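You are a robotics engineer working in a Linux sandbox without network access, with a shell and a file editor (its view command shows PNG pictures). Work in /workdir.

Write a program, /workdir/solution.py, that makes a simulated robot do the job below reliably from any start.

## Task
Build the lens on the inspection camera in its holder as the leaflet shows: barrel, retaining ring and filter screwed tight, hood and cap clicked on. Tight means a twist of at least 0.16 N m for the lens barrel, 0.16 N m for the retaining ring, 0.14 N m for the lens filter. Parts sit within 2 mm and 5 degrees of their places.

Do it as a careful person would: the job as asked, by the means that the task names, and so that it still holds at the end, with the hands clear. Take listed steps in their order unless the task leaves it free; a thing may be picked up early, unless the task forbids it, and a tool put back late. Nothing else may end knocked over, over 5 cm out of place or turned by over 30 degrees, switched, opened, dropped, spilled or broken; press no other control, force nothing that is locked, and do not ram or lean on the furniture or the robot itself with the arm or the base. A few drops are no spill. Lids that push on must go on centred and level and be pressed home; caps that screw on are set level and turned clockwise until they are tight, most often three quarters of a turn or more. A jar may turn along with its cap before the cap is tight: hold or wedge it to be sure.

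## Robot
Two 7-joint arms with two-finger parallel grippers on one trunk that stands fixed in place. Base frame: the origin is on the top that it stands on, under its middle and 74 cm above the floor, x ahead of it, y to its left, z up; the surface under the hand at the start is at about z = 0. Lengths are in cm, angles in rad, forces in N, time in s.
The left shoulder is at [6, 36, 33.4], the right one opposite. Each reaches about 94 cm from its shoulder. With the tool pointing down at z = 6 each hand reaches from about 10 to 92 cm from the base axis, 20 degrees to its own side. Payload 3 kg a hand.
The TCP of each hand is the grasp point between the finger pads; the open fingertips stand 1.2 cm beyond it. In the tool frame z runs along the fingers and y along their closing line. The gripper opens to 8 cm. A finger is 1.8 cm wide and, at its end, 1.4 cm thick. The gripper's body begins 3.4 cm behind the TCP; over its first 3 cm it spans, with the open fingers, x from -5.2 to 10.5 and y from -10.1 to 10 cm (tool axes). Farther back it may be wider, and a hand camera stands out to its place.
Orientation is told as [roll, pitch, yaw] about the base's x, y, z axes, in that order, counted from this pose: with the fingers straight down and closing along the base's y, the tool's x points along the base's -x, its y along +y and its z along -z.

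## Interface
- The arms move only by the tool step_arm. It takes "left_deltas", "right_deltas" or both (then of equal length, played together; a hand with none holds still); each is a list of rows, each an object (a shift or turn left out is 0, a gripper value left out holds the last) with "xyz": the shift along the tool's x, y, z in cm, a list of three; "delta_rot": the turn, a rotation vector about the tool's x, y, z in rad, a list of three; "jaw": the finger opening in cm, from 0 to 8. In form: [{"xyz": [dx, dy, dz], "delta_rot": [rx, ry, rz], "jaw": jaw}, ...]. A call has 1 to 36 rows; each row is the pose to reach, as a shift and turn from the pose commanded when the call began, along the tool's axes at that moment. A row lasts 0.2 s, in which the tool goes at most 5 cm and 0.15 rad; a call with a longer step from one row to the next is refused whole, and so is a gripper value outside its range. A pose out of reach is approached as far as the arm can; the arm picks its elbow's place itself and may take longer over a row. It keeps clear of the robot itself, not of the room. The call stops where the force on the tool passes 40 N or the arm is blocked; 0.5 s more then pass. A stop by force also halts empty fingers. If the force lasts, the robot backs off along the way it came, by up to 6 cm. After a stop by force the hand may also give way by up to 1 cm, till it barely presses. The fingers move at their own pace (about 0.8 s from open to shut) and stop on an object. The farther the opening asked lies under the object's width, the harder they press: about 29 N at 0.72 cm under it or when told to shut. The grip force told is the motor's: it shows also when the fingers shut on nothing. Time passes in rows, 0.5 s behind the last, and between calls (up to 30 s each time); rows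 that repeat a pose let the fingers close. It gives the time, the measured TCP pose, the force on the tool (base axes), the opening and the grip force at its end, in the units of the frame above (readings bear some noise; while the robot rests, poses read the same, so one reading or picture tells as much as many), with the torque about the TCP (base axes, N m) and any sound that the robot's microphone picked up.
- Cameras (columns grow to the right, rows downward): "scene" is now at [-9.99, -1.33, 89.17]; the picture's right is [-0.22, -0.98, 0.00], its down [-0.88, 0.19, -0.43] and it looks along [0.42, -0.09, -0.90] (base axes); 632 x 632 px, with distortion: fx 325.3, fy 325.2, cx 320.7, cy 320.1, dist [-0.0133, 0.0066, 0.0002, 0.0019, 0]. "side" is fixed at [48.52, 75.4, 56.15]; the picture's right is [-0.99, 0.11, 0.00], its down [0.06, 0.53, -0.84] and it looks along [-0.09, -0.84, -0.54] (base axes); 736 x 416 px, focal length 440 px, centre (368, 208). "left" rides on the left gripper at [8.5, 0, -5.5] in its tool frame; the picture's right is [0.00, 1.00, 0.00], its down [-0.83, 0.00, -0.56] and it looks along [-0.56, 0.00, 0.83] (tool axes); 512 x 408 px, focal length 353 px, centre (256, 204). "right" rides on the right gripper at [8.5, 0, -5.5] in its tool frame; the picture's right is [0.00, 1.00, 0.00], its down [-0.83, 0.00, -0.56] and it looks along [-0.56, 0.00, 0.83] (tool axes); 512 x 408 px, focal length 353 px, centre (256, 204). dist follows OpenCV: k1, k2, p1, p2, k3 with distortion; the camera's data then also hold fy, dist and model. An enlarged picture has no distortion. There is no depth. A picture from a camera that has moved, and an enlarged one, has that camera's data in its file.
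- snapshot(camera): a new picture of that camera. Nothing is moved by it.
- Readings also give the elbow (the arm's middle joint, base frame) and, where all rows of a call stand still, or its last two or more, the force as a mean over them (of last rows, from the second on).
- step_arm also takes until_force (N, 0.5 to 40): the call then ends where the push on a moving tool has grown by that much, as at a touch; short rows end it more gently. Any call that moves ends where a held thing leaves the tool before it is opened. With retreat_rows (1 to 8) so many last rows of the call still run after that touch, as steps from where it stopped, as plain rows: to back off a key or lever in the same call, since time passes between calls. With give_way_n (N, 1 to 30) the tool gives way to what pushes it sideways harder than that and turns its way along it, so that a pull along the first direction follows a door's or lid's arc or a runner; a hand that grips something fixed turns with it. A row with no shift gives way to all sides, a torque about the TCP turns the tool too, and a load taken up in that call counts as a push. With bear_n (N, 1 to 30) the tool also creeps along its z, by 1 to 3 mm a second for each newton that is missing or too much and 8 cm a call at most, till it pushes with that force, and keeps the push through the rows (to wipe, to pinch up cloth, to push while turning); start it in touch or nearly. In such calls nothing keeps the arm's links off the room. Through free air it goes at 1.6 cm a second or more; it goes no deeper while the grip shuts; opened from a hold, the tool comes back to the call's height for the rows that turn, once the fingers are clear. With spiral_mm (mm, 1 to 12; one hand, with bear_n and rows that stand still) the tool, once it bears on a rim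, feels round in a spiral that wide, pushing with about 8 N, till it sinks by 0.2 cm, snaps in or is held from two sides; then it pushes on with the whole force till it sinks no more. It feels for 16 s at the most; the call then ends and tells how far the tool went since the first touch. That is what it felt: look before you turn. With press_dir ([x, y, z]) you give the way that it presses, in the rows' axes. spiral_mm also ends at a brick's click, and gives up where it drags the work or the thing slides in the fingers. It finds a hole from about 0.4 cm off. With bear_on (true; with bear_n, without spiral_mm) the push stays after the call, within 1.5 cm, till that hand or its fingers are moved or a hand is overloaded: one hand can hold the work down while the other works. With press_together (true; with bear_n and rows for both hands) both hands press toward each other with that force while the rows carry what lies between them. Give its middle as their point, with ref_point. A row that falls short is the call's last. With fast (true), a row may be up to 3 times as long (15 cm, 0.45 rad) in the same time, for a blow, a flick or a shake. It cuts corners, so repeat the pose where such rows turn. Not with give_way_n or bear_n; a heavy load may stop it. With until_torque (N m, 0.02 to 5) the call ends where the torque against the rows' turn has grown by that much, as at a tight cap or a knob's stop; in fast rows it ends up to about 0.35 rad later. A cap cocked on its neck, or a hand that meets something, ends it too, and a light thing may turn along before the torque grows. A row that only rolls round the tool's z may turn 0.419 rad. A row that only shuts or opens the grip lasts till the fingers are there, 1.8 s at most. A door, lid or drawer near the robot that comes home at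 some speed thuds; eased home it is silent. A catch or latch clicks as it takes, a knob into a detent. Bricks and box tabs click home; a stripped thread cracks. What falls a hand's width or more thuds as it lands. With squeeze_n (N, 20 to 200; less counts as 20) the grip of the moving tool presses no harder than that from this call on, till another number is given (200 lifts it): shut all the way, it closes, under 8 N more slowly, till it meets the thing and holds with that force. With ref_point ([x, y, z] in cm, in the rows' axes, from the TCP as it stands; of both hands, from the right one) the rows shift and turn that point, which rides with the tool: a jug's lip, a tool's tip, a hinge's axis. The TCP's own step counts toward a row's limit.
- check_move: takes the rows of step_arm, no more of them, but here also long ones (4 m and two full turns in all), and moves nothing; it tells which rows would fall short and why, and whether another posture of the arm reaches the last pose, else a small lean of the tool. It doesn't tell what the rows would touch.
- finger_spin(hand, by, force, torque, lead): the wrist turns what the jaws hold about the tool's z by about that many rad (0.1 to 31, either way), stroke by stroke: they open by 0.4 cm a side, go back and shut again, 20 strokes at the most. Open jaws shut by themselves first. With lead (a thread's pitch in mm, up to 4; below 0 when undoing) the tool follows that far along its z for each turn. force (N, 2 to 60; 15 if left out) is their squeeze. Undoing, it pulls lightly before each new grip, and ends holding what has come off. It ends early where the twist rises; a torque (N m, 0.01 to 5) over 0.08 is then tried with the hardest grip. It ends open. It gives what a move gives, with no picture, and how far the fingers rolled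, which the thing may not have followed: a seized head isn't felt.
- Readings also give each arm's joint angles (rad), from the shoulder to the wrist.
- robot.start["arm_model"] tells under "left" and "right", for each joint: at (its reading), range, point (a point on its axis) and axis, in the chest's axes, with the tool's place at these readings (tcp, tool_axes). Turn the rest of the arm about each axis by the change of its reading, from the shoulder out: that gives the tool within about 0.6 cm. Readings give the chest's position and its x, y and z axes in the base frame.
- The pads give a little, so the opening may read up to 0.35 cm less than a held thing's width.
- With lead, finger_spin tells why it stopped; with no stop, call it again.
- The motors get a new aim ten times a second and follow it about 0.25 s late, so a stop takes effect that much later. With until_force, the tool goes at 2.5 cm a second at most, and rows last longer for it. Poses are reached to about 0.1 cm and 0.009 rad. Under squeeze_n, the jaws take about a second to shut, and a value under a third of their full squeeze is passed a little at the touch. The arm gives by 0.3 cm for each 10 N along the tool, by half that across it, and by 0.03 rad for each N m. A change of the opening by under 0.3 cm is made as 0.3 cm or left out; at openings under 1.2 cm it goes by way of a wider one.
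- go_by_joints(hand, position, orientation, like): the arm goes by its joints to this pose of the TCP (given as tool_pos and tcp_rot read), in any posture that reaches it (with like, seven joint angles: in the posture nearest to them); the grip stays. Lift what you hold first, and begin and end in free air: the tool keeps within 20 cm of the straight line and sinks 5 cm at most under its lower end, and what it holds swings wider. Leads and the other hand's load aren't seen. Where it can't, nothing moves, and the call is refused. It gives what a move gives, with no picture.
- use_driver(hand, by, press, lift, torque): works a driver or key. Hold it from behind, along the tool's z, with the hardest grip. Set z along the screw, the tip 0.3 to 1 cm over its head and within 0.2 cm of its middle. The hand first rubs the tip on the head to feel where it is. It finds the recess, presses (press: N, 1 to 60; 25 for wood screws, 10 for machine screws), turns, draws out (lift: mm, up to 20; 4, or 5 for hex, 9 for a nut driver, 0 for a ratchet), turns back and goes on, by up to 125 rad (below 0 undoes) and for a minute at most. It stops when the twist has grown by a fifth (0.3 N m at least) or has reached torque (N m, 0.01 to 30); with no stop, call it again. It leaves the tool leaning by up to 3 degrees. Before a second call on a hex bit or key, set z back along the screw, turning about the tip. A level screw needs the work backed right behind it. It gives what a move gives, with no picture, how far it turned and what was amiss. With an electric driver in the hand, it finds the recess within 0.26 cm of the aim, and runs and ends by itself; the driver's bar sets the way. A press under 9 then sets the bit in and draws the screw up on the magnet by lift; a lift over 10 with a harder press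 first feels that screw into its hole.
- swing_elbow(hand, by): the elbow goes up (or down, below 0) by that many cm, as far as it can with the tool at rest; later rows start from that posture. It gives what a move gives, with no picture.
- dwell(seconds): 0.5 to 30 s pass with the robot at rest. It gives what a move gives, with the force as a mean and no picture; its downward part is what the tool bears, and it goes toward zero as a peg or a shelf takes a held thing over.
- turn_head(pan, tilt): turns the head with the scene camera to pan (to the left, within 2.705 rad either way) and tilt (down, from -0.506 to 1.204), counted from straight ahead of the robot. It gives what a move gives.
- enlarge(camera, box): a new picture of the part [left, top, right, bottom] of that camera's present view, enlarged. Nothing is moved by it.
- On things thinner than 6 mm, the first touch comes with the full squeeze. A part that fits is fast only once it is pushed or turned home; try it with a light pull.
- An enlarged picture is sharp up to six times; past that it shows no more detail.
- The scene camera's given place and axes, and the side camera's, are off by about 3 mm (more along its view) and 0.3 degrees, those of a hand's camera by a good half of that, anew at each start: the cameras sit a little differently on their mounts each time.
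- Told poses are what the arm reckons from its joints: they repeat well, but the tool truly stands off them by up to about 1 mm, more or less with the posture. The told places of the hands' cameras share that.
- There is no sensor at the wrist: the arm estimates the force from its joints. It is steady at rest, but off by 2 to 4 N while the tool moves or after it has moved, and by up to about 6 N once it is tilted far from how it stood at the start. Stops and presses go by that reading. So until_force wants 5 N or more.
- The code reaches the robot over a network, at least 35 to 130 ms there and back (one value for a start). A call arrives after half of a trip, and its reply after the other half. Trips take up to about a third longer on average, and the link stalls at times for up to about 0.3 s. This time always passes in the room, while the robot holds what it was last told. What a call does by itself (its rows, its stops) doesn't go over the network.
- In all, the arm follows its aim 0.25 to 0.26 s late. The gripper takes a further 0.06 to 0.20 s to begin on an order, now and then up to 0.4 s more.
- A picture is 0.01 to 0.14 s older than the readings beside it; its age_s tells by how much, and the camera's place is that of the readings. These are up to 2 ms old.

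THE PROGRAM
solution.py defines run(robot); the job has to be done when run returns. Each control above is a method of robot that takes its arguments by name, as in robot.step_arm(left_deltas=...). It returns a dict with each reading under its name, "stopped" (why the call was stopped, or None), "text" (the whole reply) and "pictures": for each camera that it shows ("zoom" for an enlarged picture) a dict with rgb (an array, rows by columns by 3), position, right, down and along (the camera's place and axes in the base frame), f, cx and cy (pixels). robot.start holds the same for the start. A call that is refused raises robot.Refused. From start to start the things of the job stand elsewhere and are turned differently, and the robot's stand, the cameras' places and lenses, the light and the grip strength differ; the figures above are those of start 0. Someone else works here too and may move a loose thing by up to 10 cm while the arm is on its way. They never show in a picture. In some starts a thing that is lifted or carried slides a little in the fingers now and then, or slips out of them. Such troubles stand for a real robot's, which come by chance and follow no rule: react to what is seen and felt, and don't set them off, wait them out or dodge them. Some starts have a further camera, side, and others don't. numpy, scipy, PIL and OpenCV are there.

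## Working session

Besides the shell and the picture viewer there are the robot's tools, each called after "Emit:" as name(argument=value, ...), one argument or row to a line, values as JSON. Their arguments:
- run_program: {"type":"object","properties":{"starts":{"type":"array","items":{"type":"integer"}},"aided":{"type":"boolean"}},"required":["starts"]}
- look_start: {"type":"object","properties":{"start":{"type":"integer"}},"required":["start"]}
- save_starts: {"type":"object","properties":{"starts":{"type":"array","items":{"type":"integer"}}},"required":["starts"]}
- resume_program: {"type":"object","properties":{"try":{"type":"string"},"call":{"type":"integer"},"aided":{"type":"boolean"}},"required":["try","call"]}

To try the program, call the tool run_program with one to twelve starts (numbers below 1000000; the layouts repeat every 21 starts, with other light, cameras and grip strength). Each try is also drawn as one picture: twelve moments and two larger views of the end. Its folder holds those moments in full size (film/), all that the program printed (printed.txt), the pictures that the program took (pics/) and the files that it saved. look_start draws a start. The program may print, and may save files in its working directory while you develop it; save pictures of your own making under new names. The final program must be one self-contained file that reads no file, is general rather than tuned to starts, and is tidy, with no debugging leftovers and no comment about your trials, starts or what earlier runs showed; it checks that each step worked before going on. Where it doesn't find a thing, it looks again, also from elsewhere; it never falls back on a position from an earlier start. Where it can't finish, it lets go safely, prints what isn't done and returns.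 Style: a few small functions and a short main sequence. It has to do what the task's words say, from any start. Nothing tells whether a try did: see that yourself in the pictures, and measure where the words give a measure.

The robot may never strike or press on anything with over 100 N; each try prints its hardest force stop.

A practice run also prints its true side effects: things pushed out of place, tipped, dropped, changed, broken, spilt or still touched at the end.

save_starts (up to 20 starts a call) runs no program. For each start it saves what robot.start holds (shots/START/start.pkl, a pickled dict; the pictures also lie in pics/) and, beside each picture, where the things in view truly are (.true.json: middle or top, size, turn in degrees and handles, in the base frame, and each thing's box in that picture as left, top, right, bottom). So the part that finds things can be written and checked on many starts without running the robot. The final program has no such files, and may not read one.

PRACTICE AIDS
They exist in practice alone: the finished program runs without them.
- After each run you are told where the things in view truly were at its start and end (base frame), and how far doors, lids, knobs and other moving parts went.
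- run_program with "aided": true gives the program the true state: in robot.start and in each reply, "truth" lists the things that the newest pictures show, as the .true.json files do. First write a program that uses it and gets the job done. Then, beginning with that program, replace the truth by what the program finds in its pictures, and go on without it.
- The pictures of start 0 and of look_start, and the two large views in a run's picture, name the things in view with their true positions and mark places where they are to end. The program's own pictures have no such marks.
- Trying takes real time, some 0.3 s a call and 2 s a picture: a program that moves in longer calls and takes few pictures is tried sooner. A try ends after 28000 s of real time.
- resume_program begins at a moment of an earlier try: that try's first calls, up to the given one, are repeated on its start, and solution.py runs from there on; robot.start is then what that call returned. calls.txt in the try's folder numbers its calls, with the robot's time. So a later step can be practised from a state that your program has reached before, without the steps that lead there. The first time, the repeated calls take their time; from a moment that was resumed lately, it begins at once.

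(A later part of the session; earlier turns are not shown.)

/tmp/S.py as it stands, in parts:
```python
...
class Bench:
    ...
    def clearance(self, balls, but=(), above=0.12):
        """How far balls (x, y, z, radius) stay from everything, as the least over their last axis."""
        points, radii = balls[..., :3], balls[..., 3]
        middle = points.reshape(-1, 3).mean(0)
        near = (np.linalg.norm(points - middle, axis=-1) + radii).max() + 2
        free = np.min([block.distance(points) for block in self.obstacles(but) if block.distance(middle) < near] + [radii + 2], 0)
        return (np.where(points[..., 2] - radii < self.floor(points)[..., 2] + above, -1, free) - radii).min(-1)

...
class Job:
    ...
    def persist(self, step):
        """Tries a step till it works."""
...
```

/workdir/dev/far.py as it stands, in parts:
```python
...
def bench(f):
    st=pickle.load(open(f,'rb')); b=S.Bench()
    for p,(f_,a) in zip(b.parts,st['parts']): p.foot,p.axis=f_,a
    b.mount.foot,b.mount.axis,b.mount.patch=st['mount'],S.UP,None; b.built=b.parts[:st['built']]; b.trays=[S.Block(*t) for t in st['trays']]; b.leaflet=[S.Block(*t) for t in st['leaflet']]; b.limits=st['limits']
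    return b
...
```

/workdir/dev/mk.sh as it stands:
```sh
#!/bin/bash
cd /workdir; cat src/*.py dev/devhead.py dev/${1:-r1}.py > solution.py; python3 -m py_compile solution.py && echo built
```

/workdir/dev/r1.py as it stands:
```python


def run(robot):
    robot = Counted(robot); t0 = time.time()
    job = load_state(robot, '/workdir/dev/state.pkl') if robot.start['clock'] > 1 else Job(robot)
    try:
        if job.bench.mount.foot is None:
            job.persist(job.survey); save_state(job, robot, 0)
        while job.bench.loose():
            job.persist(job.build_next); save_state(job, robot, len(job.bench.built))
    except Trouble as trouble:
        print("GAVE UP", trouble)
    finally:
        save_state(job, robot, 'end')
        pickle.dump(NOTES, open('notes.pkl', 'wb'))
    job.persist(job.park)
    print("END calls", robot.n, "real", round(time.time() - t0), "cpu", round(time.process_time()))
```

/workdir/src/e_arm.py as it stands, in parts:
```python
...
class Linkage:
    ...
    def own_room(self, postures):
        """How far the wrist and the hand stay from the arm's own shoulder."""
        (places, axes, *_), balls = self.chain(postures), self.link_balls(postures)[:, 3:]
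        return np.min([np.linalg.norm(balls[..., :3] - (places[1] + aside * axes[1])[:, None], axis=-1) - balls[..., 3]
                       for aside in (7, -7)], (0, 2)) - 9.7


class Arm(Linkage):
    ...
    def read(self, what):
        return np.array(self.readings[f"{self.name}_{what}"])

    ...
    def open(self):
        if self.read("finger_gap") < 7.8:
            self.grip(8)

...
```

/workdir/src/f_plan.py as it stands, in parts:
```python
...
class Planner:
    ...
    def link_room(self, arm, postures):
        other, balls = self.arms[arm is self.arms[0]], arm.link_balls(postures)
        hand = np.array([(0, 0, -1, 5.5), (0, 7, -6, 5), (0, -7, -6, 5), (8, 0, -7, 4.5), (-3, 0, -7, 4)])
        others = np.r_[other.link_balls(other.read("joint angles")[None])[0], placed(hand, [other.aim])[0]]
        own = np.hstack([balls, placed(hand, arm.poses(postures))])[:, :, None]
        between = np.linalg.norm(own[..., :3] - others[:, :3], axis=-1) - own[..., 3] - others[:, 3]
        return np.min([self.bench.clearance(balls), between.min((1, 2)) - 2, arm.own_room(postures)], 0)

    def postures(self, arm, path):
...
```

```bash
cd /workdir; python3 - <<'E'
p='src/e_arm.py'; s=open(p).read()
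s=s.replace('''                       for aside in (7, -7)], (0, 2)) - 9.7
''','''                       for aside in (7, -7)], (0, 2)) - 6
''')
open(p,'w').write(s)
p='src/f_plan.py'; s=open(p).read()
s=s.replace('''        return np.min([self.bench.clearance(balls), between.min((1, 2)) - 2, arm.own_room(postures)], 0)
''','''        shy = 3.7 - 1.3 * min(self.whim, 2)                 # nearer than that, the arm often refuses to go
        return np.min([self.bench.clearance(balls), between.min((1, 2)) - 2, arm.own_room(postures) - shy], 0)
''')
open(p,'w').write(s)
E
cd dev; (V=1 python3 off.py 11 4 > /tmp/a.txt 2>&1 & V=1 python3 off.py 9 10 > /tmp/b.txt 2>&1; wait); cat /tmp/a.txt /tmp/b.txt | cut -c1-220
```

```text
4 ok calls 321 sim 476 cpu 140 mount [30.8  -2.77] extra takes [('aperture stop', 3.6), ('lens barrel', 5.9), ('lens barrel', 1.9), ('lens hood', 0.0), ('dust cap', 3.5)] {"Trouble('the lens is out of reach')"}
    take rear lens cell left twist 0.05639167227534836 z [ 0.  0. -1.] jaw 4.8 awkward 0.0 [28.6 42.8  1.8]
    take short spacer left twist 0.7435827075156294 z [ 0.  0. -1.] jaw 4.8 awkward 0.0 [24.8 18.7  2.6]
    take second lens cell left twist -0.41069356693598413 z [ 0.  0. -1.] jaw 4.8 awkward 0.0 [55.3 30.4  1.8]
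    take aperture stop left twist -1.1590796278846094 z [ 0.05 -0.3  -0.95] jaw 4.8 awkward 3.6283185307179586 [55.6  24.    1.87]
    put down -1.0471975511965979 [ 0.1  -0.29 -0.95] [56.   26.    1.87] axis [-0.  0.  1.] fall 0
    take aperture stop left twist -1.0245272316328204 z [ 0.  0. -1.] jaw 4.8 awkward 0.0 [56.  26.   1.8]
    take third lens cell right twist -1.7004321906350495 z [ 0.  0. -1.] jaw 4.8 awkward 0.0 [40.3 -4.5  1.8]
    take long spacer left twist -0.5955034080314241 z [ 0.  0. -1.] jaw 4.8 awkward 0.0 [ 7.8 11.   1.8]
    take front lens cell left twist 0.005409035364970838 z [ 0.  0. -1.] jaw 4.8 awkward 0.0 [31.3 21.2  2.6]
    take lens barrel right twist -0.5938540061399533 z [-0.2  -0.17 -0.97] jaw 6.18 awkward 5.851401224401702 [ 49.72 -31.6    2.32]
    put down 1.606957501511369 [-0.02  0.26 -0.97] [ 49.85 -30.41   2.31] axis [ 0.09 -0.99 -0.04] fall 0
    take lens barrel right twist 1.5233497224747738 z [-0.06  0.7  -0.71] jaw 6.18 awkward 1.8792036732051036 [ 50.19 -34.09   2.15]
    put down -0.5235987755982988 [ 0.62  0.4  -0.67] [ 50.  -34.    6.2] axis [-0. -0.  1.] fall 0
    take lens barrel right twist -0.1288828439961962 z [ 0.  0. -1.] jaw 6.18 awkward 0.0 [ 50.  -34.    7.2]
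    take iris ring right twist -0.2622983942327233 z [ 0.  0. -1.] jaw 6.199999999999999 awkward 0.0 [ 12.5 -11.8   1.9]
    take scale ring right twist -0.035585226990178076 z [ 0.  0. -1.] jaw 6.1 awkward 0.0 [ 41.3 -50.3   1.7]
    take focus ring right twist -0.07926662155161916 z [ 0.  0. -1.] jaw 6.220000000000001 awkward 0.0 [ 37.5 -33.    3.8]
    take retaining ring right twist -0.5012269347525262 z [ 0.  0. -1.] jaw 6.18 awkward 0.0 [ 30.5 -14.5   2.5]
    take lens filter right twist -0.012811313837751193 z [ 0.  0. -1.] jaw 6.18 awkward 0.0 [ 27.2  -28.6    2.25]
    take lens hood right twist 0.4230277133885897 z [ 0.  0. -1.] jaw 6.800000000000001 awkward 0.0 [21.4 -4.1  2.6]
    TROUBLE 253 Trouble('the lens is out of reach')
    put down 1.1102230246251565e-16 [ 0.  0. -1.] [ 30.  -18.    3.4] axis [0. 0. 1.] fall 0
    take lens hood left twist 0.10530570686707552 z [ 0.  0. -1.] jaw 6.800000000000001 awkward 0.0 [ 30.  -18.    3.4]
    take dust cap left twist 0.0024314607285313983 z [ 0.  0. -1.] jaw 6.779999999999999 awkward 3.5 [38.6   8.5   2.95]
    put down 0.0 [ 0.  0. -1.] [32.   14.    2.95] axis [0. 0. 1.] fall 0
    take dust cap left twist 0.003901050267014372 z [ 0.  0. -1.] jaw 6.779999999999999 awkward 0.0 [32.  14.   2.7]
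11 ok calls 296 sim 448 cpu 73 mount [30.89 -2.95] extra takes [('second lens cell', 3.5), ('lens barrel', 1.9), ('lens filter', 3.3)] {"Trouble('the second lens cell is out of reach')"}
    take rear lens cell left twist 1.4221700548176879 z [ 0.  0. -1.] jaw 4.8 awkward 0.0 [30.1 39.6  1.8]
    take short spacer left twist -1.439328871525696 z [ 0.  0. -1.] jaw 4.8 awkward 0.0 [22.9 -4.9  1.8]
    TROUBLE 32 Trouble('the second lens cell is out of reach')
    TROUBLE 32 Trouble('the second lens cell is out of reach')
    take second lens cell left twist 1.4850976881501223 z [ 0.  0. -1.] jaw 8 awkward 3.5 [26.52 34.16  2.95]
    put down 1.0471975511965976 [ 0.  0. -1.] [32.   50.    2.15] axis [0. 0. 1.] fall 0
    take second lens cell left twist 0.9021844810949067 z [ 0.  0. -1.] jaw 4.8 awkward 0.0 [32.  50.   1.8]
    take aperture stop left twist -0.02230985441805311 z [ 0.  0. -1.] jaw 4.8 awkward 0.0 [35.9 19.6  2.6]
    take third lens cell left twist 0.24817399415347713 z [ 0.  0. -1.] jaw 4.8 awkward 0.0 [39.1 27.6  2.6]
    take long spacer left twist -0.47798727859942325 z [ 0.  0. -1.] jaw 4.8 awkward 0.0 [ 5.  14.3  1.8]
    take front lens cell left twist -0.08676980672192415 z [ 0.  0. -1.] jaw 4.8 awkward 0.0 [50.2 32.1  1.8]
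    take lens barrel right twist 2.480740477162895 z [ 0.45  0.54 -0.71] jaw 6.18 awkward 1.8792036732051036 [ 38.42 -28.79   2.96]
    put down -1.0471975511965976 [ 0.37  0.64 -0.67] [ 38. -36.   7.] axis [-0. -0.  1.] fall 0
    take lens barrel right twist 0.0003124023640949876 z [ 0.  0. -1.] jaw 6.18 awkward 0.0 [ 38. -36.   8.]
    take iris ring left twist -1.64686499378836 z [ 0.  0. -1.] jaw 6.199999999999999 awkward 0.0 [ 21.5 -24.6   1.9]
    take scale ring right twist 0.7177655836360224 z [ 0.  0. -1.] jaw 5.4 awkward 0.0 [ 31.7 -44.8   2.5]
    take focus ring right twist -0.03095201757196875 z [ 0.  0. -1.] jaw 6.220000000000001 awkward 0.0 [ 40.1 -17.7   3.8]
    take retaining ring right twist -0.05308705206905179 z [ 0.  0. -1.] jaw 6.18 awkward 0.0 [ 29.8 -23.9   2.5]
    take lens filter right twist 2.884067077551789 z [-0.17 -0.03 -0.98] jaw 6.18 awkward 3.349065850398866 [ 22.7  -37.4    1.59]
    put down -0.0 [ 0.17 -0.01 -0.98] [ 36.   -38.     2.39] axis [-0. -0.  1.] fall 0
    take lens filter right twist -0.06621429109629699 z [ 0.  0. -1.] jaw 6.18 awkward 0.0 [ 36.   -38.     2.25]
    take lens hood right twist -2.2073667306820255 z [ 0.  0. -1.] jaw 6.800000000000001 awkward 0.0 [39.9 -3.8  2.6]
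    take dust cap left twist -0.06934577433760247 z [ 0.  0. -1.] jaw 6.779999999999999 awkward 0.0 [30.1 11.   2.7]
9 ok calls 283 sim 421 cpu 66 mount [30.89  6.97] extra takes [('short spacer', 3.5), ('second lens cell', 4.7), ('lens barrel', 3.4), ('lens barrel', 0.0), ('lens barrel', 0.0)] {"Trouble('the right hand did not arrive:
    take rear lens cell left twist 0.2573278186364238 z [ 0.  0. -1.] jaw 4.8 awkward 0.0 [46.4  8.   1.8]
    take short spacer left twist 0.014474323985180393 z [ 0.  0. -1.] jaw 4.8 awkward 3.5 [44.9  42.3   2.95]
    put down 0.0 [ 0.  0. -1.] [54.   42.    2.15] axis [0. 0. 1.] fall 0
    take short spacer left twist 0.05058820807977689 z [ 0.  0. -1.] jaw 4.8 awkward 0.0 [54.  42.   1.8]
    take second lens cell left twist 0.03627215895219127 z [-0.64 -0.37 -0.67] jaw 4.8 awkward 4.675516081914557 [18.13 42.45  1.92]
    put down -1.0327497189636219 [-0.71  0.23 -0.67] [28.48 55.85  1.92] axis [ 0. -0.  1.] fall 0
    take second lens cell left twist -0.039185396484761714 z [ 0.  0. -1.] jaw 4.8 awkward 0.0 [28.  56.   1.8]
    take aperture stop left twist -0.004879119130180409 z [ 0.  0. -1.] jaw 4.8 awkward 0.0 [28.3 32.2  2.6]
    take third lens cell left twist 0.6470745858897413 z [ 0.  0. -1.] jaw 4.8 awkward 0.0 [33.8 42.4  2.6]
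    take long spacer left twist -1.16092316718857 z [ 0.  0. -1.] jaw 4.8 awkward 0.0 [34.3 17.3  2.6]
    take front lens cell left twist -0.033174373504982646 z [ 0.  0. -1.] jaw 4.8 awkward 0.0 [47.6 30.1  1.8]
    take lens barrel right twist -0.31857195111800857 z [-0.78 -0.08 -0.62] jaw 6.18 awkward 3.380186829920227 [ 30.88 -41.63   2.16]
    put down 1.0471975511965976 [ 0.21 -0.62 -0.76] [ 36.  -42.    6.2] axis [-0.  0.  1.] fall 0
    take lens barrel right twist 0.5355168370766812 z [ 0.  0. -1.] jaw 8 awkward 0.0 [ 36.81 -41.03   7.2 ]
    TROUBLE 145 Trouble('the right hand did not arrive: out of reach')
    take lens barrel right twist 0.5355168370766812 z [ 0.  0. -1.] jaw 8 awkward 0.0 [ 36.81 -41.03   7.2 ]
    TROUBLE 147 Trouble('the right hand did not arrive: out of reach')
    take lens barrel right twist -2.435622816514734 z [ 0.  0. -1.] jaw 8 awkward 0.0 [ 36.97 -41.19   7.2 ]
    take iris ring right twist 1.0308656246381325 z [ 0.  0. -1.] jaw 6.199999999999999 awkward 0.0 [19.  -2.   1.9]
    take scale ring right twist -0.5627952477967022 z [ 0.  0. -1.] jaw 6.1 awkward 0.0 [ 27.8 -29.    2.5]
    take focus ring right twist -0.03288848670720457 z [ 0.  0. -1.] jaw 6.220000000000001 awkward 0.0 [ 36.2 -26.1   3.8]
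    take retaining ring right twist 0.031267844588974025 z [ 0.  0. -1.] jaw 6.18 awkward 0.0 [ 13.  -14.7   1.7]
    take lens filter right twist -0.04386086465674921 z [ 0.  0. -1.] jaw 6.18 awkward 0.0 [ 47.2  -23.     1.45]
    take lens hood right twist 0.38131159080298876 z [ 0.  0. -1.] jaw 6.800000000000001 awkward 0.0 [37.8 -7.5  3.4]
    take dust cap left twist 0.28762246710305606 z [ 0.  0. -1.] jaw 6.779999999999999 awkward 0.0 [18.5  7.3  1.9]
10 ok calls 291 sim 424 cpu 65 mount [30.64 -2.95] extra takes [('aperture stop', 4.1), ('lens barrel', 3.6), ('lens barrel', 3.6), ('lens barrel', 3.6), ('lens barrel', 5.5), ('lens barrel', 2.9)] {"Trouble('the right h
    take rear lens cell left twist -0.7431697612844466 z [ 0.  0. -1.] jaw 4.8 awkward 0.0 [32.2  7.5  2.6]
    take short spacer right twist 0.8223293866851344 z [ 0.  0. -1.] jaw 4.8 awkward 0.0 [26.2 11.8  2.6]
    take second lens cell right twist 1.2735586454715437 z [ 0.  0. -1.] jaw 4.8 awkward 0.0 [24.8 25.3  2.6]
    take aperture stop right twist -0.17081735371492313 z [-0.09  0.52 -0.85] jaw 4.8 awkward 4.117010721276371 [ 5.8  23.2   1.94]
    put down -0.5235987755982987 [-0.2   0.49 -0.85] [14.   20.    1.94] axis [-0. -0.  1.] fall 0
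    take aperture stop right twist 0.033010823708556236 z [ 0.  0. -1.] jaw 4.8 awkward 0.0 [14.  20.   1.8]
    take third lens cell right twist 0.391300757498424 z [ 0.  0. -1.] jaw 4.8 awkward 0.0 [39.3 -5.6  1.8]
    take long spacer right twist -0.06122336464799982 z [ 0.  0. -1.] jaw 4.8 awkward 0.0 [29.6 18.2  2.6]
    take front lens cell right twist 1.3071530405552716 z [ 0.  0. -1.] jaw 4.8 awkward 0.0 [19.6 14.3  1.8]
    take lens barrel right twist -1.4158291156605272 z [-0.48 -0.51 -0.71] jaw 6.18 awkward 3.624532925199433 [ 22.65 -47.37   2.16]
    TROUBLE 114 Trouble('the right hand did not arrive: out of reach')
    take lens barrel right twist -1.4158291156605272 z [-0.48 -0.51 -0.71] jaw 6.18 awkward 3.624532925199433 [ 22.65 -47.37   2.16]
    TROUBLE 117 Trouble('the right hand did not arrive: out of reach')
    take lens barrel right twist -1.4158291156605272 z [-0.48 -0.51 -0.71] jaw 6.18 awkward 3.624532925199433 [ 22.65 -47.37   2.16]
    TROUBLE 120 Trouble('the right hand did not arrive: out of reach')
    take lens barrel right twist 2.07054529922013 z [-0.24 -0.1  -0.97] jaw 6.18 awkward 5.451401224401701 [ 20.7  -48.15   2.25]
    put down 1.0471975511965976 [-0.01 -0.26 -0.97] [ 32.   -52.     2.24] axis [ 0.03  1.   -0.04] fall 0
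    take lens barrel right twist 1.1087954002759437 z [-0.01 -0.26 -0.97] jaw 6.18 awkward 2.9264012244017015 [ 32.06 -49.9    2.15]
    put down -2.0943951023931953 [ 0.   -0.98 -0.21] [ 34.  -52.    6.2] axis [-0.  0.  1.] fall 0
    take lens barrel right twist 1.5752104999625647 z [ 0.  0. -1.] jaw 6.18 awkward 0.0 [ 34.  -52.    7.2]
    take iris ring right twist 0.3393270076638085 z [ 0.  0. -1.] jaw 6.199999999999999 awkward 0.0 [18.1 -3.8  1.9]
    take scale ring right twist 0.9473562479050536 z [ 0.  0. -1.] jaw 6.1 awkward 0.0 [ 37.3 -21.9   2.5]
    take focus ring right twist -0.6087256632663115 z [ 0.  0. -1.] jaw 6.220000000000001 awkward 0.0 [ 36.6 -14.5   3.8]
    take retaining ring right twist 0.40604582227821584 z [ 0.  0. -1.] jaw 6.18 awkward 0.0 [ 25.7 -23.1   2.5]
    take lens filter right twist -0.06503055147980286 z [ 0.  0. -1.] jaw 6.18 awkward 0.0 [ 28.9  -37.5    2.25]
    take lens hood left twist 0.49078128794923903 z [ 0.  0. -1.] jaw 6.800000000000001 awkward 0.0 [ 16.2 -12.4   2.6]
    take dust cap left twist 0.06089448796142581 z [ 0.  0. -1.] jaw 6.779999999999999 awkward 0.0 [48.5 33.4  1.9]
```

```bash
cd /workdir; python3 - <<'E'
p='dev/r1.py'; s=open(p).read()
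s=s.replace('''    job.persist(job.park)
''','''    try: job.persist(job.park)
    except Trouble as trouble: print("NO PARK", trouble)
''')
open(p,'w').write(s)
E
dev/mk.sh r1
```

```text
built
```

Emit:
run_program(
  starts=[33,34,35,36],
  aided=true,
)

```text
start 33: the program ran to its end; ended at 1749 s after 1100 calls; force stops 0; side effects: none; picture: runs/045_start33/film.png
truly, at the start (base frame, cm): rear lens cell middle [33.6, 34.5, 1.5], turned -69.0 degrees; short spacer middle [9.5, 21.4, 0.6], turned 78.0 degrees; second lens cell middle [25.5, 52.6, 0.8], turned -154.0 degrees; aperture stop middle [49.8, 35.4, 0.7], turned -31.0 degrees; third lens cell middle [26.6, 40.2, 1.5], turned -87.0 degrees; long spacer middle [48.8, 47.4, 0.9], turned 14.0 degrees; front lens cell middle [25.2, 32.6, 1.6], turned 8.0 degrees; iris ring middle [40.7, 8.7, 0.7], turned -38.0 degrees; scale ring middle [34.7, -15.8, 1.4], turned 176.0 degrees; focus ring middle [25.0, -5.2, 2.6], turned -105.0 degrees; lens barrel middle [36.3, -29.3, 2.9], turned -160.0 degrees; retaining ring middle [48.3, -19.7, 1.0], turned 73.0 degrees; lens filter middle [11.3, -20.8, 0.7], turned 170.0 degrees; lens hood middle [36.8, -7.9, 2.1], turned -113.0 degrees; dust cap middle [14.8, 4.9, 0.7], turned 151.0 degrees; leaflet middle [57.4, 8.1, 13.3], turned -92.0 degrees
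truly, at the end (base frame, cm): rear lens cell middle [30.9, 7.2, 5.5], turned -78.0 degrees; short spacer middle [30.9, 7.2, 6.4], turned 84.0 degrees; second lens cell middle [30.9, 7.2, 7.4], turned 142.0 degrees; aperture stop middle [30.8, 7.2, 8.4], turned -62.0 degrees; third lens cell middle [30.8, 7.2, 9.4], turned -164.0 degrees; long spacer middle [30.8, 7.2, 10.6], turned -45.0 degrees; front lens cell middle [30.8, 7.2, 11.9], turned -36.0 degrees; iris ring middle [30.8, 7.2, 6.0], turned -59.0 degrees; scale ring middle [30.8, 7.2, 7.3], turned -165.0 degrees; focus ring middle [30.8, 7.2, 9.7], turned -107.0 degrees; lens barrel middle [30.8, 7.2, 8.5], turned -76.0 degrees; retaining ring middle [30.8, 7.2, 12.7], turned 101.0 degrees; lens filter middle [30.8, 7.2, 13.8], turned -99.0 degrees; lens hood middle [30.8, 7.2, 15.4], turned -83.0 degrees; dust cap middle [30.8, 7.2, 16.9], turned 132.0 degrees; kit tray middle [32.0, -17.3, 0.9], turned -90.0 degrees
located 42 [] []
put down -0.52 [-0.11  0.29 -0.95] [13.99 19.95  1.86] axis [ 0. -0.  1.] fall 0
put down -0.52 [-0.06  0.16 -0.99] [13.98 20.02  1.8 ] axis [0. 0. 1.] fall 0
put down -0.52 [-0.07  0.17 -0.98] [14.02 20.    1.77] axis [-0. -0.  1.] fall 0
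put down -0.52 [-0.06  0.16 -0.98] [14.02 19.97  1.82] axis [0. 0. 1.] fall 0
TROUBLE 396 Trouble('the short spacer cannot be taken from above')
TROUBLE 461 Trouble('the second lens cell is not where it was')
located 41 [] [('second lens cell', array([30.73, 54.68,  0.8 ]), array([0., 0., 1.]), np.float64(0.7))]
put down 0.0 [-0.52  0.15 -0.84] [34.02 27.97  2.83] axis [-0.  0.  1.] fall 0
put down -0.0 [-0.23 -0.08 -0.97] [ 32.33 -26.61   3.19] axis [ 0.94  0.33 -0.04] fall 0
put down -2.62 [ 0.9  -0.37 -0.23] [ 49.87 -29.89   6.22] axis [ 0. -0.  1.] fall 0
put down 0.0 [ 0.07 -0.16 -0.98] [ 29.91 -19.81   2.45] axis [0. 0. 1.] fall 0
END calls 1069 real 2832 cpu 575

start 34: the program ran to its end; ended at 1299 s after 801 calls; force stops 0; side effects: none; picture: runs/045_start34/film.png
truly, at the start (base frame, cm): rear lens cell middle [24.4, 42.0, 1.5], turned 5.0 degrees; short spacer middle [42.9, 10.7, 0.6], turned -128.0 degrees; second lens cell middle [33.3, 54.2, 0.8], turned 40.0 degrees; aperture stop middle [24.5, 33.3, 1.5], turned 106.0 degrees; third lens cell middle [22.1, 11.0, 0.7], turned 13.0 degrees; long spacer middle [32.4, 41.5, 1.7], turned 28.0 degrees; front lens cell middle [44.3, 23.0, 0.8], turned 147.0 degrees; iris ring middle [17.1, -4.4, 0.7], turned 130.0 degrees; scale ring middle [54.3, -18.4, 0.6], turned -155.0 degrees; focus ring middle [16.5, 3.9, 1.8], turned -168.0 degrees; lens barrel middle [30.1, -22.2, 3.0], turned 84.0 degrees; retaining ring middle [24.5, -41.3, 1.0], turned 119.0 degrees; lens filter middle [8.4, -15.2, 0.7], turned 23.0 degrees; lens hood middle [38.1, -9.2, 2.1], turned -57.0 degrees; dust cap middle [26.6, 20.1, 1.5], turned -135.0 degrees; leaflet middle [60.4, 14.3, 13.3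], turned -91.0 degrees
truly, at the end (base frame, cm): rear lens cell middle [30.8, 7.2, 5.5], turned -40.0 degrees; short spacer middle [30.9, 7.2, 6.4], turned -149.0 degrees; second lens cell middle [30.9, 7.2, 7.4], turned -39.0 degrees; aperture stop middle [30.8, 7.2, 8.4], turned 60.0 degrees; third lens cell middle [30.8, 7.2, 9.4], turned 17.0 degrees; long spacer middle [30.8, 7.2, 10.6], turned -61.0 degrees; front lens cell middle [30.8, 7.2, 11.9], turned 100.0 degrees; iris ring middle [30.8, 7.2, 6.0], turned 148.0 degrees; scale ring middle [30.8, 7.2, 7.3], turned -130.0 degrees; focus ring middle [30.8, 7.2, 9.7], turned -179.0 degrees; lens barrel middle [30.8, 7.2, 8.5], turned -74.0 degrees; retaining ring middle [30.8, 7.2, 12.7], turned -86.0 degrees; lens filter middle [30.8, 7.2, 13.8], turned -24.0 degrees; lens hood middle [30.8, 7.2, 15.4], turned -8.0 degrees; dust cap middle [30.8, 7.2, 16.9], turned -157.0 degrees; kit tray middle [32.0, -17.3, 0.9], turned -90.0 degrees
located 38 [] []
put down -0.0 [-0.52  0.15 -0.84] [34.11 27.99  2.76] axis [ 0. -0.  1.] fall 0
put down 0.0 [-0.64  0.18 -0.74] [34.39 27.87  2.67] axis [ 0. -0.  1.] fall 0
put down -1.05 [-0.05  0.63 -0.77] [ 31.99 -18.09   6.98] axis [-0.  0.  1.] fall 0
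put down -1.05 [-0.39 -0.39 -0.84] [ 36.05 -43.96   1.82] axis [0. 0. 1.] fall 0
put down 0.0 [-0.81  0.34 -0.47] [34.94 23.62  3.38] axis [0. 0. 1.] fall 0.45
TROUBLE 744 Trouble('something is in the way of the dust cap')
put down 1.54 [-0.34 -0.81 -0.47] [34.34 24.92  3.38] axis [-0. -0.  1.] fall 0.44
END calls 797 real 2227 cpu 299

start 35: the program ran to its end; ended at 2624 s after 1330 calls; force stops 0; side effects: none; picture: runs/045_start35/film.png
truly, at the start (base frame, cm): rear lens cell middle [39.2, 26.1, 1.5], turned -145.0 degrees; short spacer middle [5.6, 18.1, 0.6], turned -50.0 degrees; second lens cell middle [25.2, 13.9, 1.6], turned 102.0 degrees; aperture stop middle [17.9, -6.4, 0.7], turned -13.0 degrees; third lens cell middle [26.3, 45.3, 0.7], turned -62.0 degrees; long spacer middle [47.2, 28.1, 0.9], turned 50.0 degrees; front lens cell middle [34.3, 16.7, 1.6], turned -155.0 degrees; iris ring middle [18.8, -44.1, 0.7], turned -176.0 degrees; scale ring middle [49.3, -37.6, 0.6], turned 32.0 degrees; focus ring middle [40.5, -0.9, 1.8], turned -100.0 degrees; lens barrel middle [15.5, -19.6, 2.1], turned -169.0 degrees; retaining ring middle [10.3, -16.7, 1.0], turned -101.0 degrees; lens filter middle [26.7, -36.5, 1.5], turned 71.0 degrees; lens hood middle [38.9, -18.8, 2.1], turned 66.0 degrees; dust cap middle [36.5, 32.8, 1.5], turned -178.0 degrees; leaflet middle [60.2, -1.7, 13.3], turned -92.0 degrees
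truly, at the end (base frame, cm): rear lens cell middle [30.8, -2.9, 5.5], turned 158.0 degrees; short spacer middle [30.9, -2.9, 6.4], turned -104.0 degrees; second lens cell middle [30.9, -2.9, 7.4], turned 155.0 degrees; aperture stop middle [30.8, -2.9, 8.4], turned -29.0 degrees; third lens cell middle [30.8, -2.9, 9.4], turned -139.0 degrees; long spacer middle [30.8, -2.9, 10.6], turned 3.0 degrees; front lens cell middle [30.8, -2.9, 11.9], turned 178.0 degrees; iris ring middle [18.8, -44.1, 0.7], turned -176.0 degrees; scale ring middle [49.3, -37.6, 0.6], turned 32.0 degrees; focus ring middle [40.5, -0.9, 1.8], turned -100.0 degrees; lens barrel middle [36.0, -25.9, 4.9], turned 153.0 degrees; retaining ring middle [10.3, -16.7, 1.0], turned -101.0 degrees; lens filter middle [26.7, -36.5, 1.5], turned 71.0 degrees; lens hood middle [38.9, -18.8, 2.1], turned 66.0 degrees; dust cap middle [36.5, 32.8, 1.5], turned -179.0 degrees; kit tray middle [32.0, -27.3, 0.9], turned -90.0 degrees
located 43 [] []
put down -0.51 [-0.45  0.6  -0.67] [34.43 23.43  2.9 ] axis [-0.  0.  1.] fall 0
put down -1.13 [ 0.04 -0.25 -0.97] [ 30.25 -20.15   3.2 ] axis [ 0.12 -0.99 -0.04] fall 0
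TROUBLE 483 Trouble('the lens barrel is not where it was')
located 41 [] [('lens barrel', array([ 44.85, -37.94,   3.8 ]), array([ 0.96,  0.19, -0.21]), np.float64(0.22))]
TROUBLE 601 Trouble('the lens barrel is not where it was')
located 42 [] [('lens barrel', array([ 29.9 , -18.07,   3.04]), array([ 0.16, -0.99, -0.04]), np.float64(0.22))]
put down -0.52 [-0.59 -0.66 -0.46] [ 36.06 -25.89   6.99] axis [-0.  0.  1.] fall 0
TROUBLE 746 Trouble('the lens barrel is not where it was')
located 41 [] [('lens barrel', array([37.91, -3.07,  4.1 ]), array([0., 0., 1.]), np.float64(0.23))]
TROUBLE 860 Trouble('the lens barrel is not where it was')
located 42 [] [('lens barrel', array([37.95,  1.71,  4.1 ]), array([0., 0., 1.]), np.float64(0.25))]
TROUBLE 974 Trouble('the lens barrel is not where it was')
located 41 [] [('lens barrel', array([ 44.83, -37.8 ,   3.5 ]), array([ 0.98,  0.15, -0.12]), np.float64(0.23))]
TROUBLE 1089 Trouble('the lens barrel is not where it was')
located 42 ['lens barrel'] []
TROUBLE 1210 Trouble('the lens barrel did not go home')
located 37 [] [('lens barrel', array([ 21.32, -40.99,   4.1 ]), array([0., 0., 1.]), np.float64(0.3))]
TROUBLE 1325 Trouble('the lens barrel is not where it was')
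GAVE UP the lens barrel is not where it was
END calls 1327 real 3888 cpu 1819

start 36: the program ran to its end; ended at 2794 s after 1454 calls; force stops 0; side effects: none; picture: runs/045_start36/film.png
truly, at the start (base frame, cm): rear lens cell middle [37.9, 18.7, 1.5], turned 43.0 degrees; short spacer middle [26.8, -2.5, 1.4], turned 5.0 degrees; second lens cell middle [46.9, 29.1, 0.8], turned 118.0 degrees; aperture stop middle [46.1, 4.6, 0.7], turned 111.0 degrees; third lens cell middle [17.0, -8.5, 0.7], turned -94.0 degrees; long spacer middle [26.6, 21.8, 1.7], turned 81.0 degrees; front lens cell middle [8.6, 19.9, 0.8], turned 69.0 degrees; iris ring middle [47.1, -36.6, 0.7], turned -65.0 degrees; scale ring middle [35.9, -62.1, 0.6], turned 171.0 degrees; focus ring middle [41.4, -11.8, 1.8], turned 154.0 degrees; lens barrel middle [17.4, -21.0, 2.2], turned -113.0 degrees; retaining ring middle [32.2, -41.9, 1.8], turned 49.0 degrees; lens filter middle [52.0, -47.4, 0.7], turned -179.0 degrees; lens hood middle [25.6, -32.0, 2.1], turned -65.0 degrees; dust cap middle [12.9, 3.1, 0.7], turned -140.0 degrees; leaflet middle [60.6, -7.6, 13.3], turned -93.0 degrees
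truly, at the end (base frame, cm): rear lens cell middle [30.8, -12.8, 5.5], turned 4.0 degrees; short spacer middle [30.8, -12.8, 6.4], turned 34.0 degrees; second lens cell middle [30.8, -12.8, 7.4], turned 65.0 degrees; aperture stop middle [30.8, -12.9, 8.4], turned 69.0 degrees; third lens cell middle [30.8, -12.9, 9.4], turned -75.0 degrees; long spacer middle [30.8, -12.9, 10.6], turned 49.0 degrees; front lens cell middle [30.9, -12.8, 11.9], turned -9.0 degrees; iris ring middle [30.8, -12.8, 6.0], turned -25.0 degrees; scale ring middle [30.8, -12.8, 7.3], turned -111.0 degrees; focus ring middle [30.9, -12.8, 9.7], turned 151.0 degrees; lens barrel middle [30.8, -12.8, 8.5], turned -175.0 degrees; retaining ring middle [30.8, -12.8, 12.7], turned 100.0 degrees; lens filter middle [30.8, -12.8, 13.8], turned -126.0 degrees; lens hood middle [30.8, -12.8, 15.4], turned -36.0 degrees; dust cap middle [30.8, -12.8, 16.9], turned -74.0 degrees; leaflet middle [60.6, -7.6, 13.3], turned -93.0 degrees
located 45 [] []
put down 0.0 [ 0.12  0.28 -0.95] [29.96 17.95  2.7 ] axis [ 0. -0.  1.] fall 0
put down 0.53 [-0.05  0.02 -1.  ] [31.96  3.21  3.33] axis [ 0.92 -0.39 -0.04] fall 0
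TROUBLE 456 Trouble('the lens barrel is not where it was')
located 39 [] [('lens barrel', array([38.68, -7.17,  4.1 ]), array([0., 0., 1.]), np.float64(0.27))]
TROUBLE 573 Trouble('the lens barrel is not where it was')
located 34 [] [('lens barrel', array([30.  ,  4.12,  3.04]), array([ 0.93, -0.36, -0.04]), np.float64(0.53))]
put down -0.52 [ 0.21 -0.6  -0.77] [31.95 14.08  7.15] axis [ 0. -0.  1.] fall 0
TROUBLE 712 Trouble('the lens barrel is not where it was')
located 34 [] [('lens barrel', array([39.09, -7.16,  4.1 ]), array([0., 0., 1.]), np.float64(0.29))]
TROUBLE 826 Trouble('the lens barrel is not where it was')
located 36 ['lens barrel'] []
TROUBLE 946 Trouble('the lens barrel did not go home')
located 33 ['lens barrel'] []
TROUBLE 1062 Trouble('the lens barrel did not go home')
located 36 [] [('lens barrel', array([32.1 , 14.19,  4.9 ]), array([0., 0., 1.]), np.float64(0.48))]
put down 0.0 [-0.52 -0.15 -0.84] [ 34.04 -27.95   3.57] axis [0. 0. 1.] fall 0
END calls 1451 real 4460 cpu 1459
```

```bash
cd /workdir; for s in 35 36; do echo == $s; grep -n -E 'barrel|TROUBLE|put down|  set' runs/045_start$s/log.txt | cut -c1-280; done
```

```text
== 35
35:put down -0.51 [-0.45  0.6  -0.67] [34.43 23.43  2.9 ] axis [-0.  0.  1.] fall 0
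36:  set [ 0.01  0.02 -0.16]
103:take lens barrel right twist -0.82 z [ 0.05 -0.25 -0.97] jaw 6.18 awkward 5.97 [ 16.18 -21.54   2.15]
104:  [51] inspect lens barrel 0.41 [-0.23 -0.04  0.  ] [ 0.2  -0.98 -0.04] | true [15.5, -19.6] [-0.9, 5.2] 92 seen [ 15.51 -19.52] 2.43
105:  [52] inspect lens barrel 0.49 [ 0.01 -0.02 -0.  ] [ 0.2  -0.98 -0.04] | true [15.5, -19.6] [-0.9, 5.2] 92 seen [ 15.52 -19.54] 2.43
108:  [53] held lens barrel 0.34 [-0.    0.01 -0.05] [-0.23 -0.12  0.71] | free 0.35 [-0.23 -0.01  0.45] [ 1.05  0.03 -3.69] gap 3.94 | true [15.5, -19.5] [1.5, 7.7] 93 seen [ 15.56 -19.48] 4.91
110:  [54] held lens barrel 0.31 [-0.03 -0.01  0.07] [ 0.    0.05 -0.01] | free 0.39 [-0.12 -0.12  0.23] [ 0.34  0.96 -1.07] gap 3.94 | true [29.9, -18.0] [1.9, 7.9] 92 seen [ 30.   -17.98] 5.14
111:put down -1.13 [ 0.04 -0.25 -0.97] [ 30.25 -20.15   3.2 ] axis [ 0.12 -0.99 -0.04] fall 0
113:  set [ 0.04  0.04 -0.17]
114:take lens barrel right twist 2.03 z [-0.1   0.78 -0.62] jaw 6.18 awkward 1.63 [ 30.26 -20.08   2.95]
115:  [55] inspect lens barrel 0.29 [-0.03 -0.01  0.  ] [ 0.14 -0.99 -0.04] | true [29.9, -18.1] [-0.1, 6.0] 92 seen [ 30.04 -18.  ] 3.23
116:  [56] inspect lens barrel 0.27 [ 0.02  0.03 -0.  ] [ 0.14 -0.99 -0.04] | true [29.9, -18.1] [-0.1, 6.0] 92 seen [ 30.07 -17.97] 3.23
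117:TROUBLE 483 Trouble('the lens barrel is not where it was')
120:located 41 [] [('lens barrel', array([ 44.85, -37.94,   3.8 ]), array([ 0.96,  0.19, -0.21]), np.float64(0.22))]
121:take lens barrel right twist 2.91 z [-0.48 -0.09 -0.87] jaw 6.18 awkward 3.4 [ 46.86 -37.55   3.36]
122:  [57] inspect lens barrel 0.0 [-0.07  0.6   0.  ] [ 0.98  0.04 -0.21] | true [29.9, -18.1] [-0.1, 6.0] 92 seen [ 44.85 -37.94] 4.65
123:TROUBLE 601 Trouble('the lens barrel is not where it was')
126:located 42 [] [('lens barrel', array([ 29.9 , -18.07,   3.04]), array([ 0.16, -0.99, -0.04]), np.float64(0.22))]
127:take lens barrel right twist -1.16 z [-0.08  0.49 -0.87] jaw 6.18 awkward 2.4 [ 30.25 -20.13   2.95]
128:  [58] inspect lens barrel 0.37 [0.21 0.15 0.  ] [ 0.13 -0.99 -0.04] | true [29.9, -18.1] [-0.1, 6.0] 92 seen [ 29.98 -17.94] 3.23
129:  [59] inspect lens barrel 0.32 [-0.01  0.01  0.  ] [ 0.14 -0.99 -0.04] | true [29.9, -18.1] [-0.1, 6.0] 92 seen [ 29.98 -17.93] 3.23
132:  [60] held lens barrel 0.71 [0.02 0.05 0.19] [-0.15 -0.33 -0.28] | free 0.72 [0.02 0.05 0.19] [-0.15 -0.33 -0.29] gap 3.94 | true [29.9, -18.0] [2.4, 8.5] 92 seen [ 29.95 -17.82] 5.56
133:  [61] held lens barrel 0.7 [ 0.07 -0.11 -0.02] [-0.01  0.57 -0.02] | free 0.7 [ 0.07 -0.1  -0.02] [-0.02  0.55 -0.03] gap 3.94 | true [36.1, -26.0] [3.0, 11.2] 0 seen [ 36.07 -26.03] 2.86
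134:put down -0.52 [-0.59 -0.66 -0.46] [ 36.06 -25.89   6.99] axis [-0.  0.  1.] fall 0
135:  set [ 0.06  0.01 -0.09]
136:take lens barrel right twist -1.07 z [ 0.  0. -1.] jaw 6.18 awkward 0.0 [ 36. -26.   8.]
137:  [62] inspect lens barrel 0.19 [0.06 0.14 0.  ] [0. 0. 1.] | true [36.0, -25.9] [0.8, 9.0] 0 seen [ 36.06 -25.86] 0.8
138:TROUBLE 746 Trouble('the lens barrel is not where it was')
141:located 41 [] [('lens barrel', array([37.91, -3.07,  4.1 ]), array([0., 0., 1.]), np.float64(0.23))]
142:take lens barrel left twist -1.56 z [-0.32 -0.27 -0.91] jaw 6.18 awkward 3.87 [37.91 -3.07  7.32]
143:  [63] inspect lens barrel 0.24 [2.78 1.93 2.43] [-0.86 -0.5  -0.04] | true [36.0, -25.9] [0.8, 9.0] 0 seen [37.15 -3.19] 2.43
144:TROUBLE 860 Trouble('the lens barrel is not where it was')
147:located 42 [] [('lens barrel', array([37.95,  1.71,  4.1 ]), array([0., 0., 1.]), np.float64(0.25))]
148:take lens barrel right twist 1.04 z [ 0.  0. -1.] jaw 6.18 awkward 0.0 [37.95  1.71  7.2 ]
149:  [64] inspect lens barrel 0.21 [-1.4  -5.36  2.58] [-0.04  0.99  0.09] | true [36.0, -25.9] [0.8, 9.0] 0 seen [36.39  0.43] 2.58
150:TROUBLE 974 Trouble('the lens barrel is not where it was')
153:located 41 [] [('lens barrel', array([ 44.83, -37.8 ,   3.5 ]), array([ 0.98,  0.15, -0.12]), np.float64(0.23))]
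154:take lens barrel right twist 2.95 z [-0.49 -0.08 -0.87] jaw 6.18 awkward 3.4 [ 46.89 -37.48   3.25]
155:  [65] inspect lens barrel 0.0 [-0.05  0.61  0.  ] [ 0.99  0.01 -0.12] | true [36.0, -25.9] [0.8, 9.0] 0 seen [ 44.83 -37.8 ] 3.98
156:TROUBLE 1089 Trouble('the lens barrel is not where it was')
159:located 42 ['lens barrel'] []
160:  [66] seat lens barrel 0.17 [-0.12  0.25  0.24] [-0.14  0.1 ] | true [36.0, -25.9] [0.8, 9.0] 0 seen [30.73 -2.59] 4.94
161:  [67] seat lens barrel 0.15 [-0.01 -0.02 -0.04] [ 0.08 -0.07] | true [36.0, -25.9] [0.8, 9.0] 0 seen [30.85 -2.88] 4.66
162:  [68] seat lens barrel 0.22 [-0.02 -0.01 -0.01] [ 0.09 -0.19] | true [36.0, -25.9] [0.8, 9.0] 0 seen [30.84 -2.88] 4.69
163:TROUBLE 1210 Trouble('the lens barrel did not go home')
164:located 37 [] [('lens barrel', array([ 21.32, -40.99,   4.1 ]), array([0., 0., 1.]), np.float64(0.3))]
165:take lens barrel right twist -0.82 z [-0.68 -0.39 -0.62] jaw 6.18 awkward 4.82 [ 21.75 -40.74   7.3 ]
166:  [69] inspect lens barrel 0.0 [0. 0. 0.] [0. 0. 1.] | true [36.0, -25.9] [0.8, 9.0] 0 seen [ 21.32 -40.99] 0.0
167:TROUBLE 1325 Trouble('the lens barrel is not where it was')
== 36
88:put down 0.0 [ 0.12  0.28 -0.95] [29.96 17.95  2.7 ] axis [ 0. -0.  1.] fall 0
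89:  set [ 0.01 -0.    0.01]
101:take lens barrel left twist -0.56 z [ 0.  0. -1.] jaw 5.48 awkward 5.45 [ 16.75 -23.03   2.15]
102:  [51] inspect lens barrel 0.5 [-0.01  0.05  0.  ] [-0.4  -0.92 -0.04] | true [17.4, -21.0] [-0.3, 4.8] 93 seen [ 17.43 -21.  ] 2.43
103:  [52] inspect lens barrel 0.52 [ 0.02 -0.04  0.  ] [-0.4  -0.92 -0.04] | true [17.4, -21.0] [-0.3, 4.8] 93 seen [ 17.45 -21.04] 2.43
106:  [53] held lens barrel 0.38 [ 0.07  0.08 -0.01] [-0.01 -0.14 -0.14] | free 0.38 [-0.05  0.07  0.16] [ 0.12 -1.29  1.83] gap 4.03 | true [17.5, -21.0] [2.1, 7.2] 93 seen [ 17.56 -20.97] 4.85
107:  [54] held lens barrel 0.06 [-0.   -0.07  0.02] [-0.   -0.02 -0.04] | free 0.26 [-0.08  0.07  0.71] [-0.01 -1.76 -3.18] gap 4.03 | true [30.0, 3.9] [2.4, 7.6] 93 seen [30.1   3.94] 5.25
108:put down 0.53 [-0.05  0.02 -1.  ] [31.96  3.21  3.33] axis [ 0.92 -0.39 -0.04] fall 0
109:  set [ 0.03 -0.   -0.2 ]
110:take lens barrel left twist 0.5 z [-0.72  0.31 -0.62] jaw 6.18 awkward 1.63 [31.93  3.17  2.95]
111:  [55] inspect lens barrel 0.24 [-0.06 -0.07  0.  ] [ 0.93 -0.36 -0.04] | true [29.9, 4.1] [0.3, 5.7] 93 seen [29.99  4.07] 3.23
112:TROUBLE 456 Trouble('the lens barrel is not where it was')
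113:located 39 [] [('lens barrel', array([38.68, -7.17,  4.1 ]), array([0., 0., 1.]), np.float64(0.27))]
114:take lens barrel right twist 0.9 z [ 0.  0. -1.] jaw 6.18 awkward 0.0 [38.68 -7.17  7.2 ]
115:  [56] inspect lens barrel 0.06 [ 4.62 -0.16  2.43] [-1.   -0.   -0.04] | true [29.9, 4.1] [0.3, 5.7] 93 seen [39.2  -7.34] 2.43
116:TROUBLE 573 Trouble('the lens barrel is not where it was')
117:located 34 [] [('lens barrel', array([30.  ,  4.12,  3.04]), array([ 0.93, -0.36, -0.04]), np.float64(0.53))]
118:take lens barrel left twist 0.53 z [-0.73  0.29 -0.62] jaw 6.18 awkward 1.63 [31.95  3.36  2.95]
119:  [57] inspect lens barrel 0.29 [ 0.   -0.07  0.  ] [ 0.93 -0.36 -0.04] | true [29.9, 4.1] [0.3, 5.7] 93 seen [30.01  4.07] 3.23
120:  [58] inspect lens barrel 0.33 [0.03 0.   0.  ] [ 0.93 -0.36 -0.04] | true [29.9, 4.1] [0.3, 5.7] 93 seen [30.04  4.07] 3.23
123:  [59] held lens barrel 0.02 [-0.18 -0.01  0.01] [ 0.07  0.06 -0.06] | free 0.44 [-0.16  0.03  0.  ] [ 3.36  0.19 -2.66] gap 4.06 | true [29.9, 4.1] [2.7, 8.3] 92 seen [30.12  4.06] 5.54
124:  [60] held lens barrel 0.43 [0.11 0.03 0.  ] [-1.51 -0.12  1.14] | free 0.61 [0.12 0.02 0.15] [-2.86 -0.41  2.24] gap 4.06 | true [32.1, 13.8] [2.4, 10.9] 4 seen [32.12 13.97] 2.72
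125:put down -0.52 [ 0.21 -0.6  -0.77] [31.95 14.08  7.15] axis [ 0. -0.  1.] fall 0
127:  set [0.08 0.   0.06]
128:take lens barrel left twist 1.92 z [ 0.  0. -1.] jaw 6.18 awkward 0.0 [32. 14.  8.]
129:  [61] inspect lens barrel 0.21 [0.05 0.1  0.  ] [0. 0. 1.] | true [32.0, 14.0] [0.8, 9.0] 0 seen [32.05 14.1 ] 0.8
130:TROUBLE 712 Trouble('the lens barrel is not where it was')
131:located 34 [] [('lens barrel', array([39.09, -7.16,  4.1 ]), array([0., 0., 1.]), np.float64(0.29))]
132:take lens barrel right twist 2.81 z [ 0.  0. -1.] jaw 6.18 awkward 0.0 [39.09 -7.16  7.2 ]
133:  [62] inspect lens barrel 0.09 [ 0.02 -0.01  0.  ] [0. 0. 1.] | true [32.0, 14.0] [0.8, 9.0] 0 seen [39.11 -7.17] 0.0
134:TROUBLE 826 Trouble('the lens barrel is not where it was')
135:located 36 ['lens barrel'] []
136:  [63] seat lens barrel 0.11 [-0.    0.21  0.  ] [0.75 0.04] | true [32.0, 14.0] [0.8, 9.0] 0 seen [ 30.89 -12.56] 4.7
137:  [64] seat lens barrel 0.05 [ 0.4   0.15 -0.12] [-0.1  -0.06] | true [32.0, 14.0] [0.8, 9.0] 0 seen [ 31.24 -12.63] 4.58
138:  [65] seat lens barrel 0.19 [0.04 0.07 0.03] [-0.1  -0.99] | true [32.0, 14.0] [0.8, 9.0] 0 seen [ 30.88 -12.77] 4.73
139:TROUBLE 946 Trouble('the lens barrel did not go home')
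140:located 33 ['lens barrel'] []
141:  [66] seat lens barrel 0.15 [0.27 0.16 0.21] [ 0.14 -0.38] | true [32.0, 14.0] [0.8, 9.0] 0 seen [ 31.08 -12.62] 4.91
142:  [67] seat lens barrel 0.03 [ 0.33  0.05 -0.01] [-0.47  0.53] | true [32.0, 14.0] [0.8, 9.0] 0 seen [ 31.09 -12.66] 4.69
143:  [68] seat lens barrel 0.04 [0.27 0.1  0.11] [-0.07  0.08] | true [32.0, 14.0] [0.8, 9.0] 0 seen [ 31.06 -12.64] 4.81
144:TROUBLE 1062 Trouble('the lens barrel did not go home')
145:located 36 [] [('lens barrel', array([32.1 , 14.19,  4.9 ]), array([0., 0., 1.]), np.float64(0.48))]
146:take lens barrel left twist -0.53 z [ 0.  0. -1.] jaw 6.18 awkward 0.0 [32.1  14.19  8.  ]
147:  [69] inspect lens barrel 0.36 [-0.05 -0.23  0.  ] [0. 0. 1.] | true [32.0, 14.0] [0.8, 9.0] 0 seen [32.04 13.96] 0.8
148:  [70] inspect lens barrel 0.47 [0.02 0.01 0.  ] [0. 0. 1.] | true [32.0, 14.0] [0.8, 9.0] 0 seen [32.07 13.97] 0.8
151:  [71] held lens barrel 0.43 [ 0.07 -0.02  0.03] [0.01 0.13 0.  ] | free 0.44 [ 0.07 -0.02  0.03] [-0.01  0.1   0.  ] gap 4.06 | true [35.2, -10.6] [14.2, 22.4] 0 seen [ 35.3  -10.57] 14.16
155:  [73] seat lens barrel 0.65 [-0.02  0.    0.03] [0.12 0.03] | true [30.8, -12.8] [4.7, 12.9] 0 seen [ 30.83 -12.77] 4.73
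166:  [77] top lens barrel 0.46 [-0.04 -0.01 -0.  ] | true [30.8, -12.8] [4.4, 12.6] 0 seen [ 30.77 -12.76] 4.4
176:  [82] top lens barrel 0.48 [-0.01  0.01 -0.  ] | true [30.8, -12.8] [4.4, 12.6] 0 seen [ 30.78 -12.73] 4.4
186:  [87] top lens barrel 0.41 [-0.02  0.03 -0.  ] | true [30.8, -12.8] [4.4, 12.6] 0 seen [ 30.78 -12.72] 4.4
199:  [92] top lens barrel 0.45 [-0.03  0.01 -0.  ] | true [30.8, -12.8] [4.4, 12.6] 0 seen [ 30.77 -12.74] 4.4
228:put down 0.0 [-0.52 -0.15 -0.84] [ 34.04 -27.95   3.57] axis [0. 0. 1.] fall 0
229:  set [ 0.02  0.01 -0.03]
```

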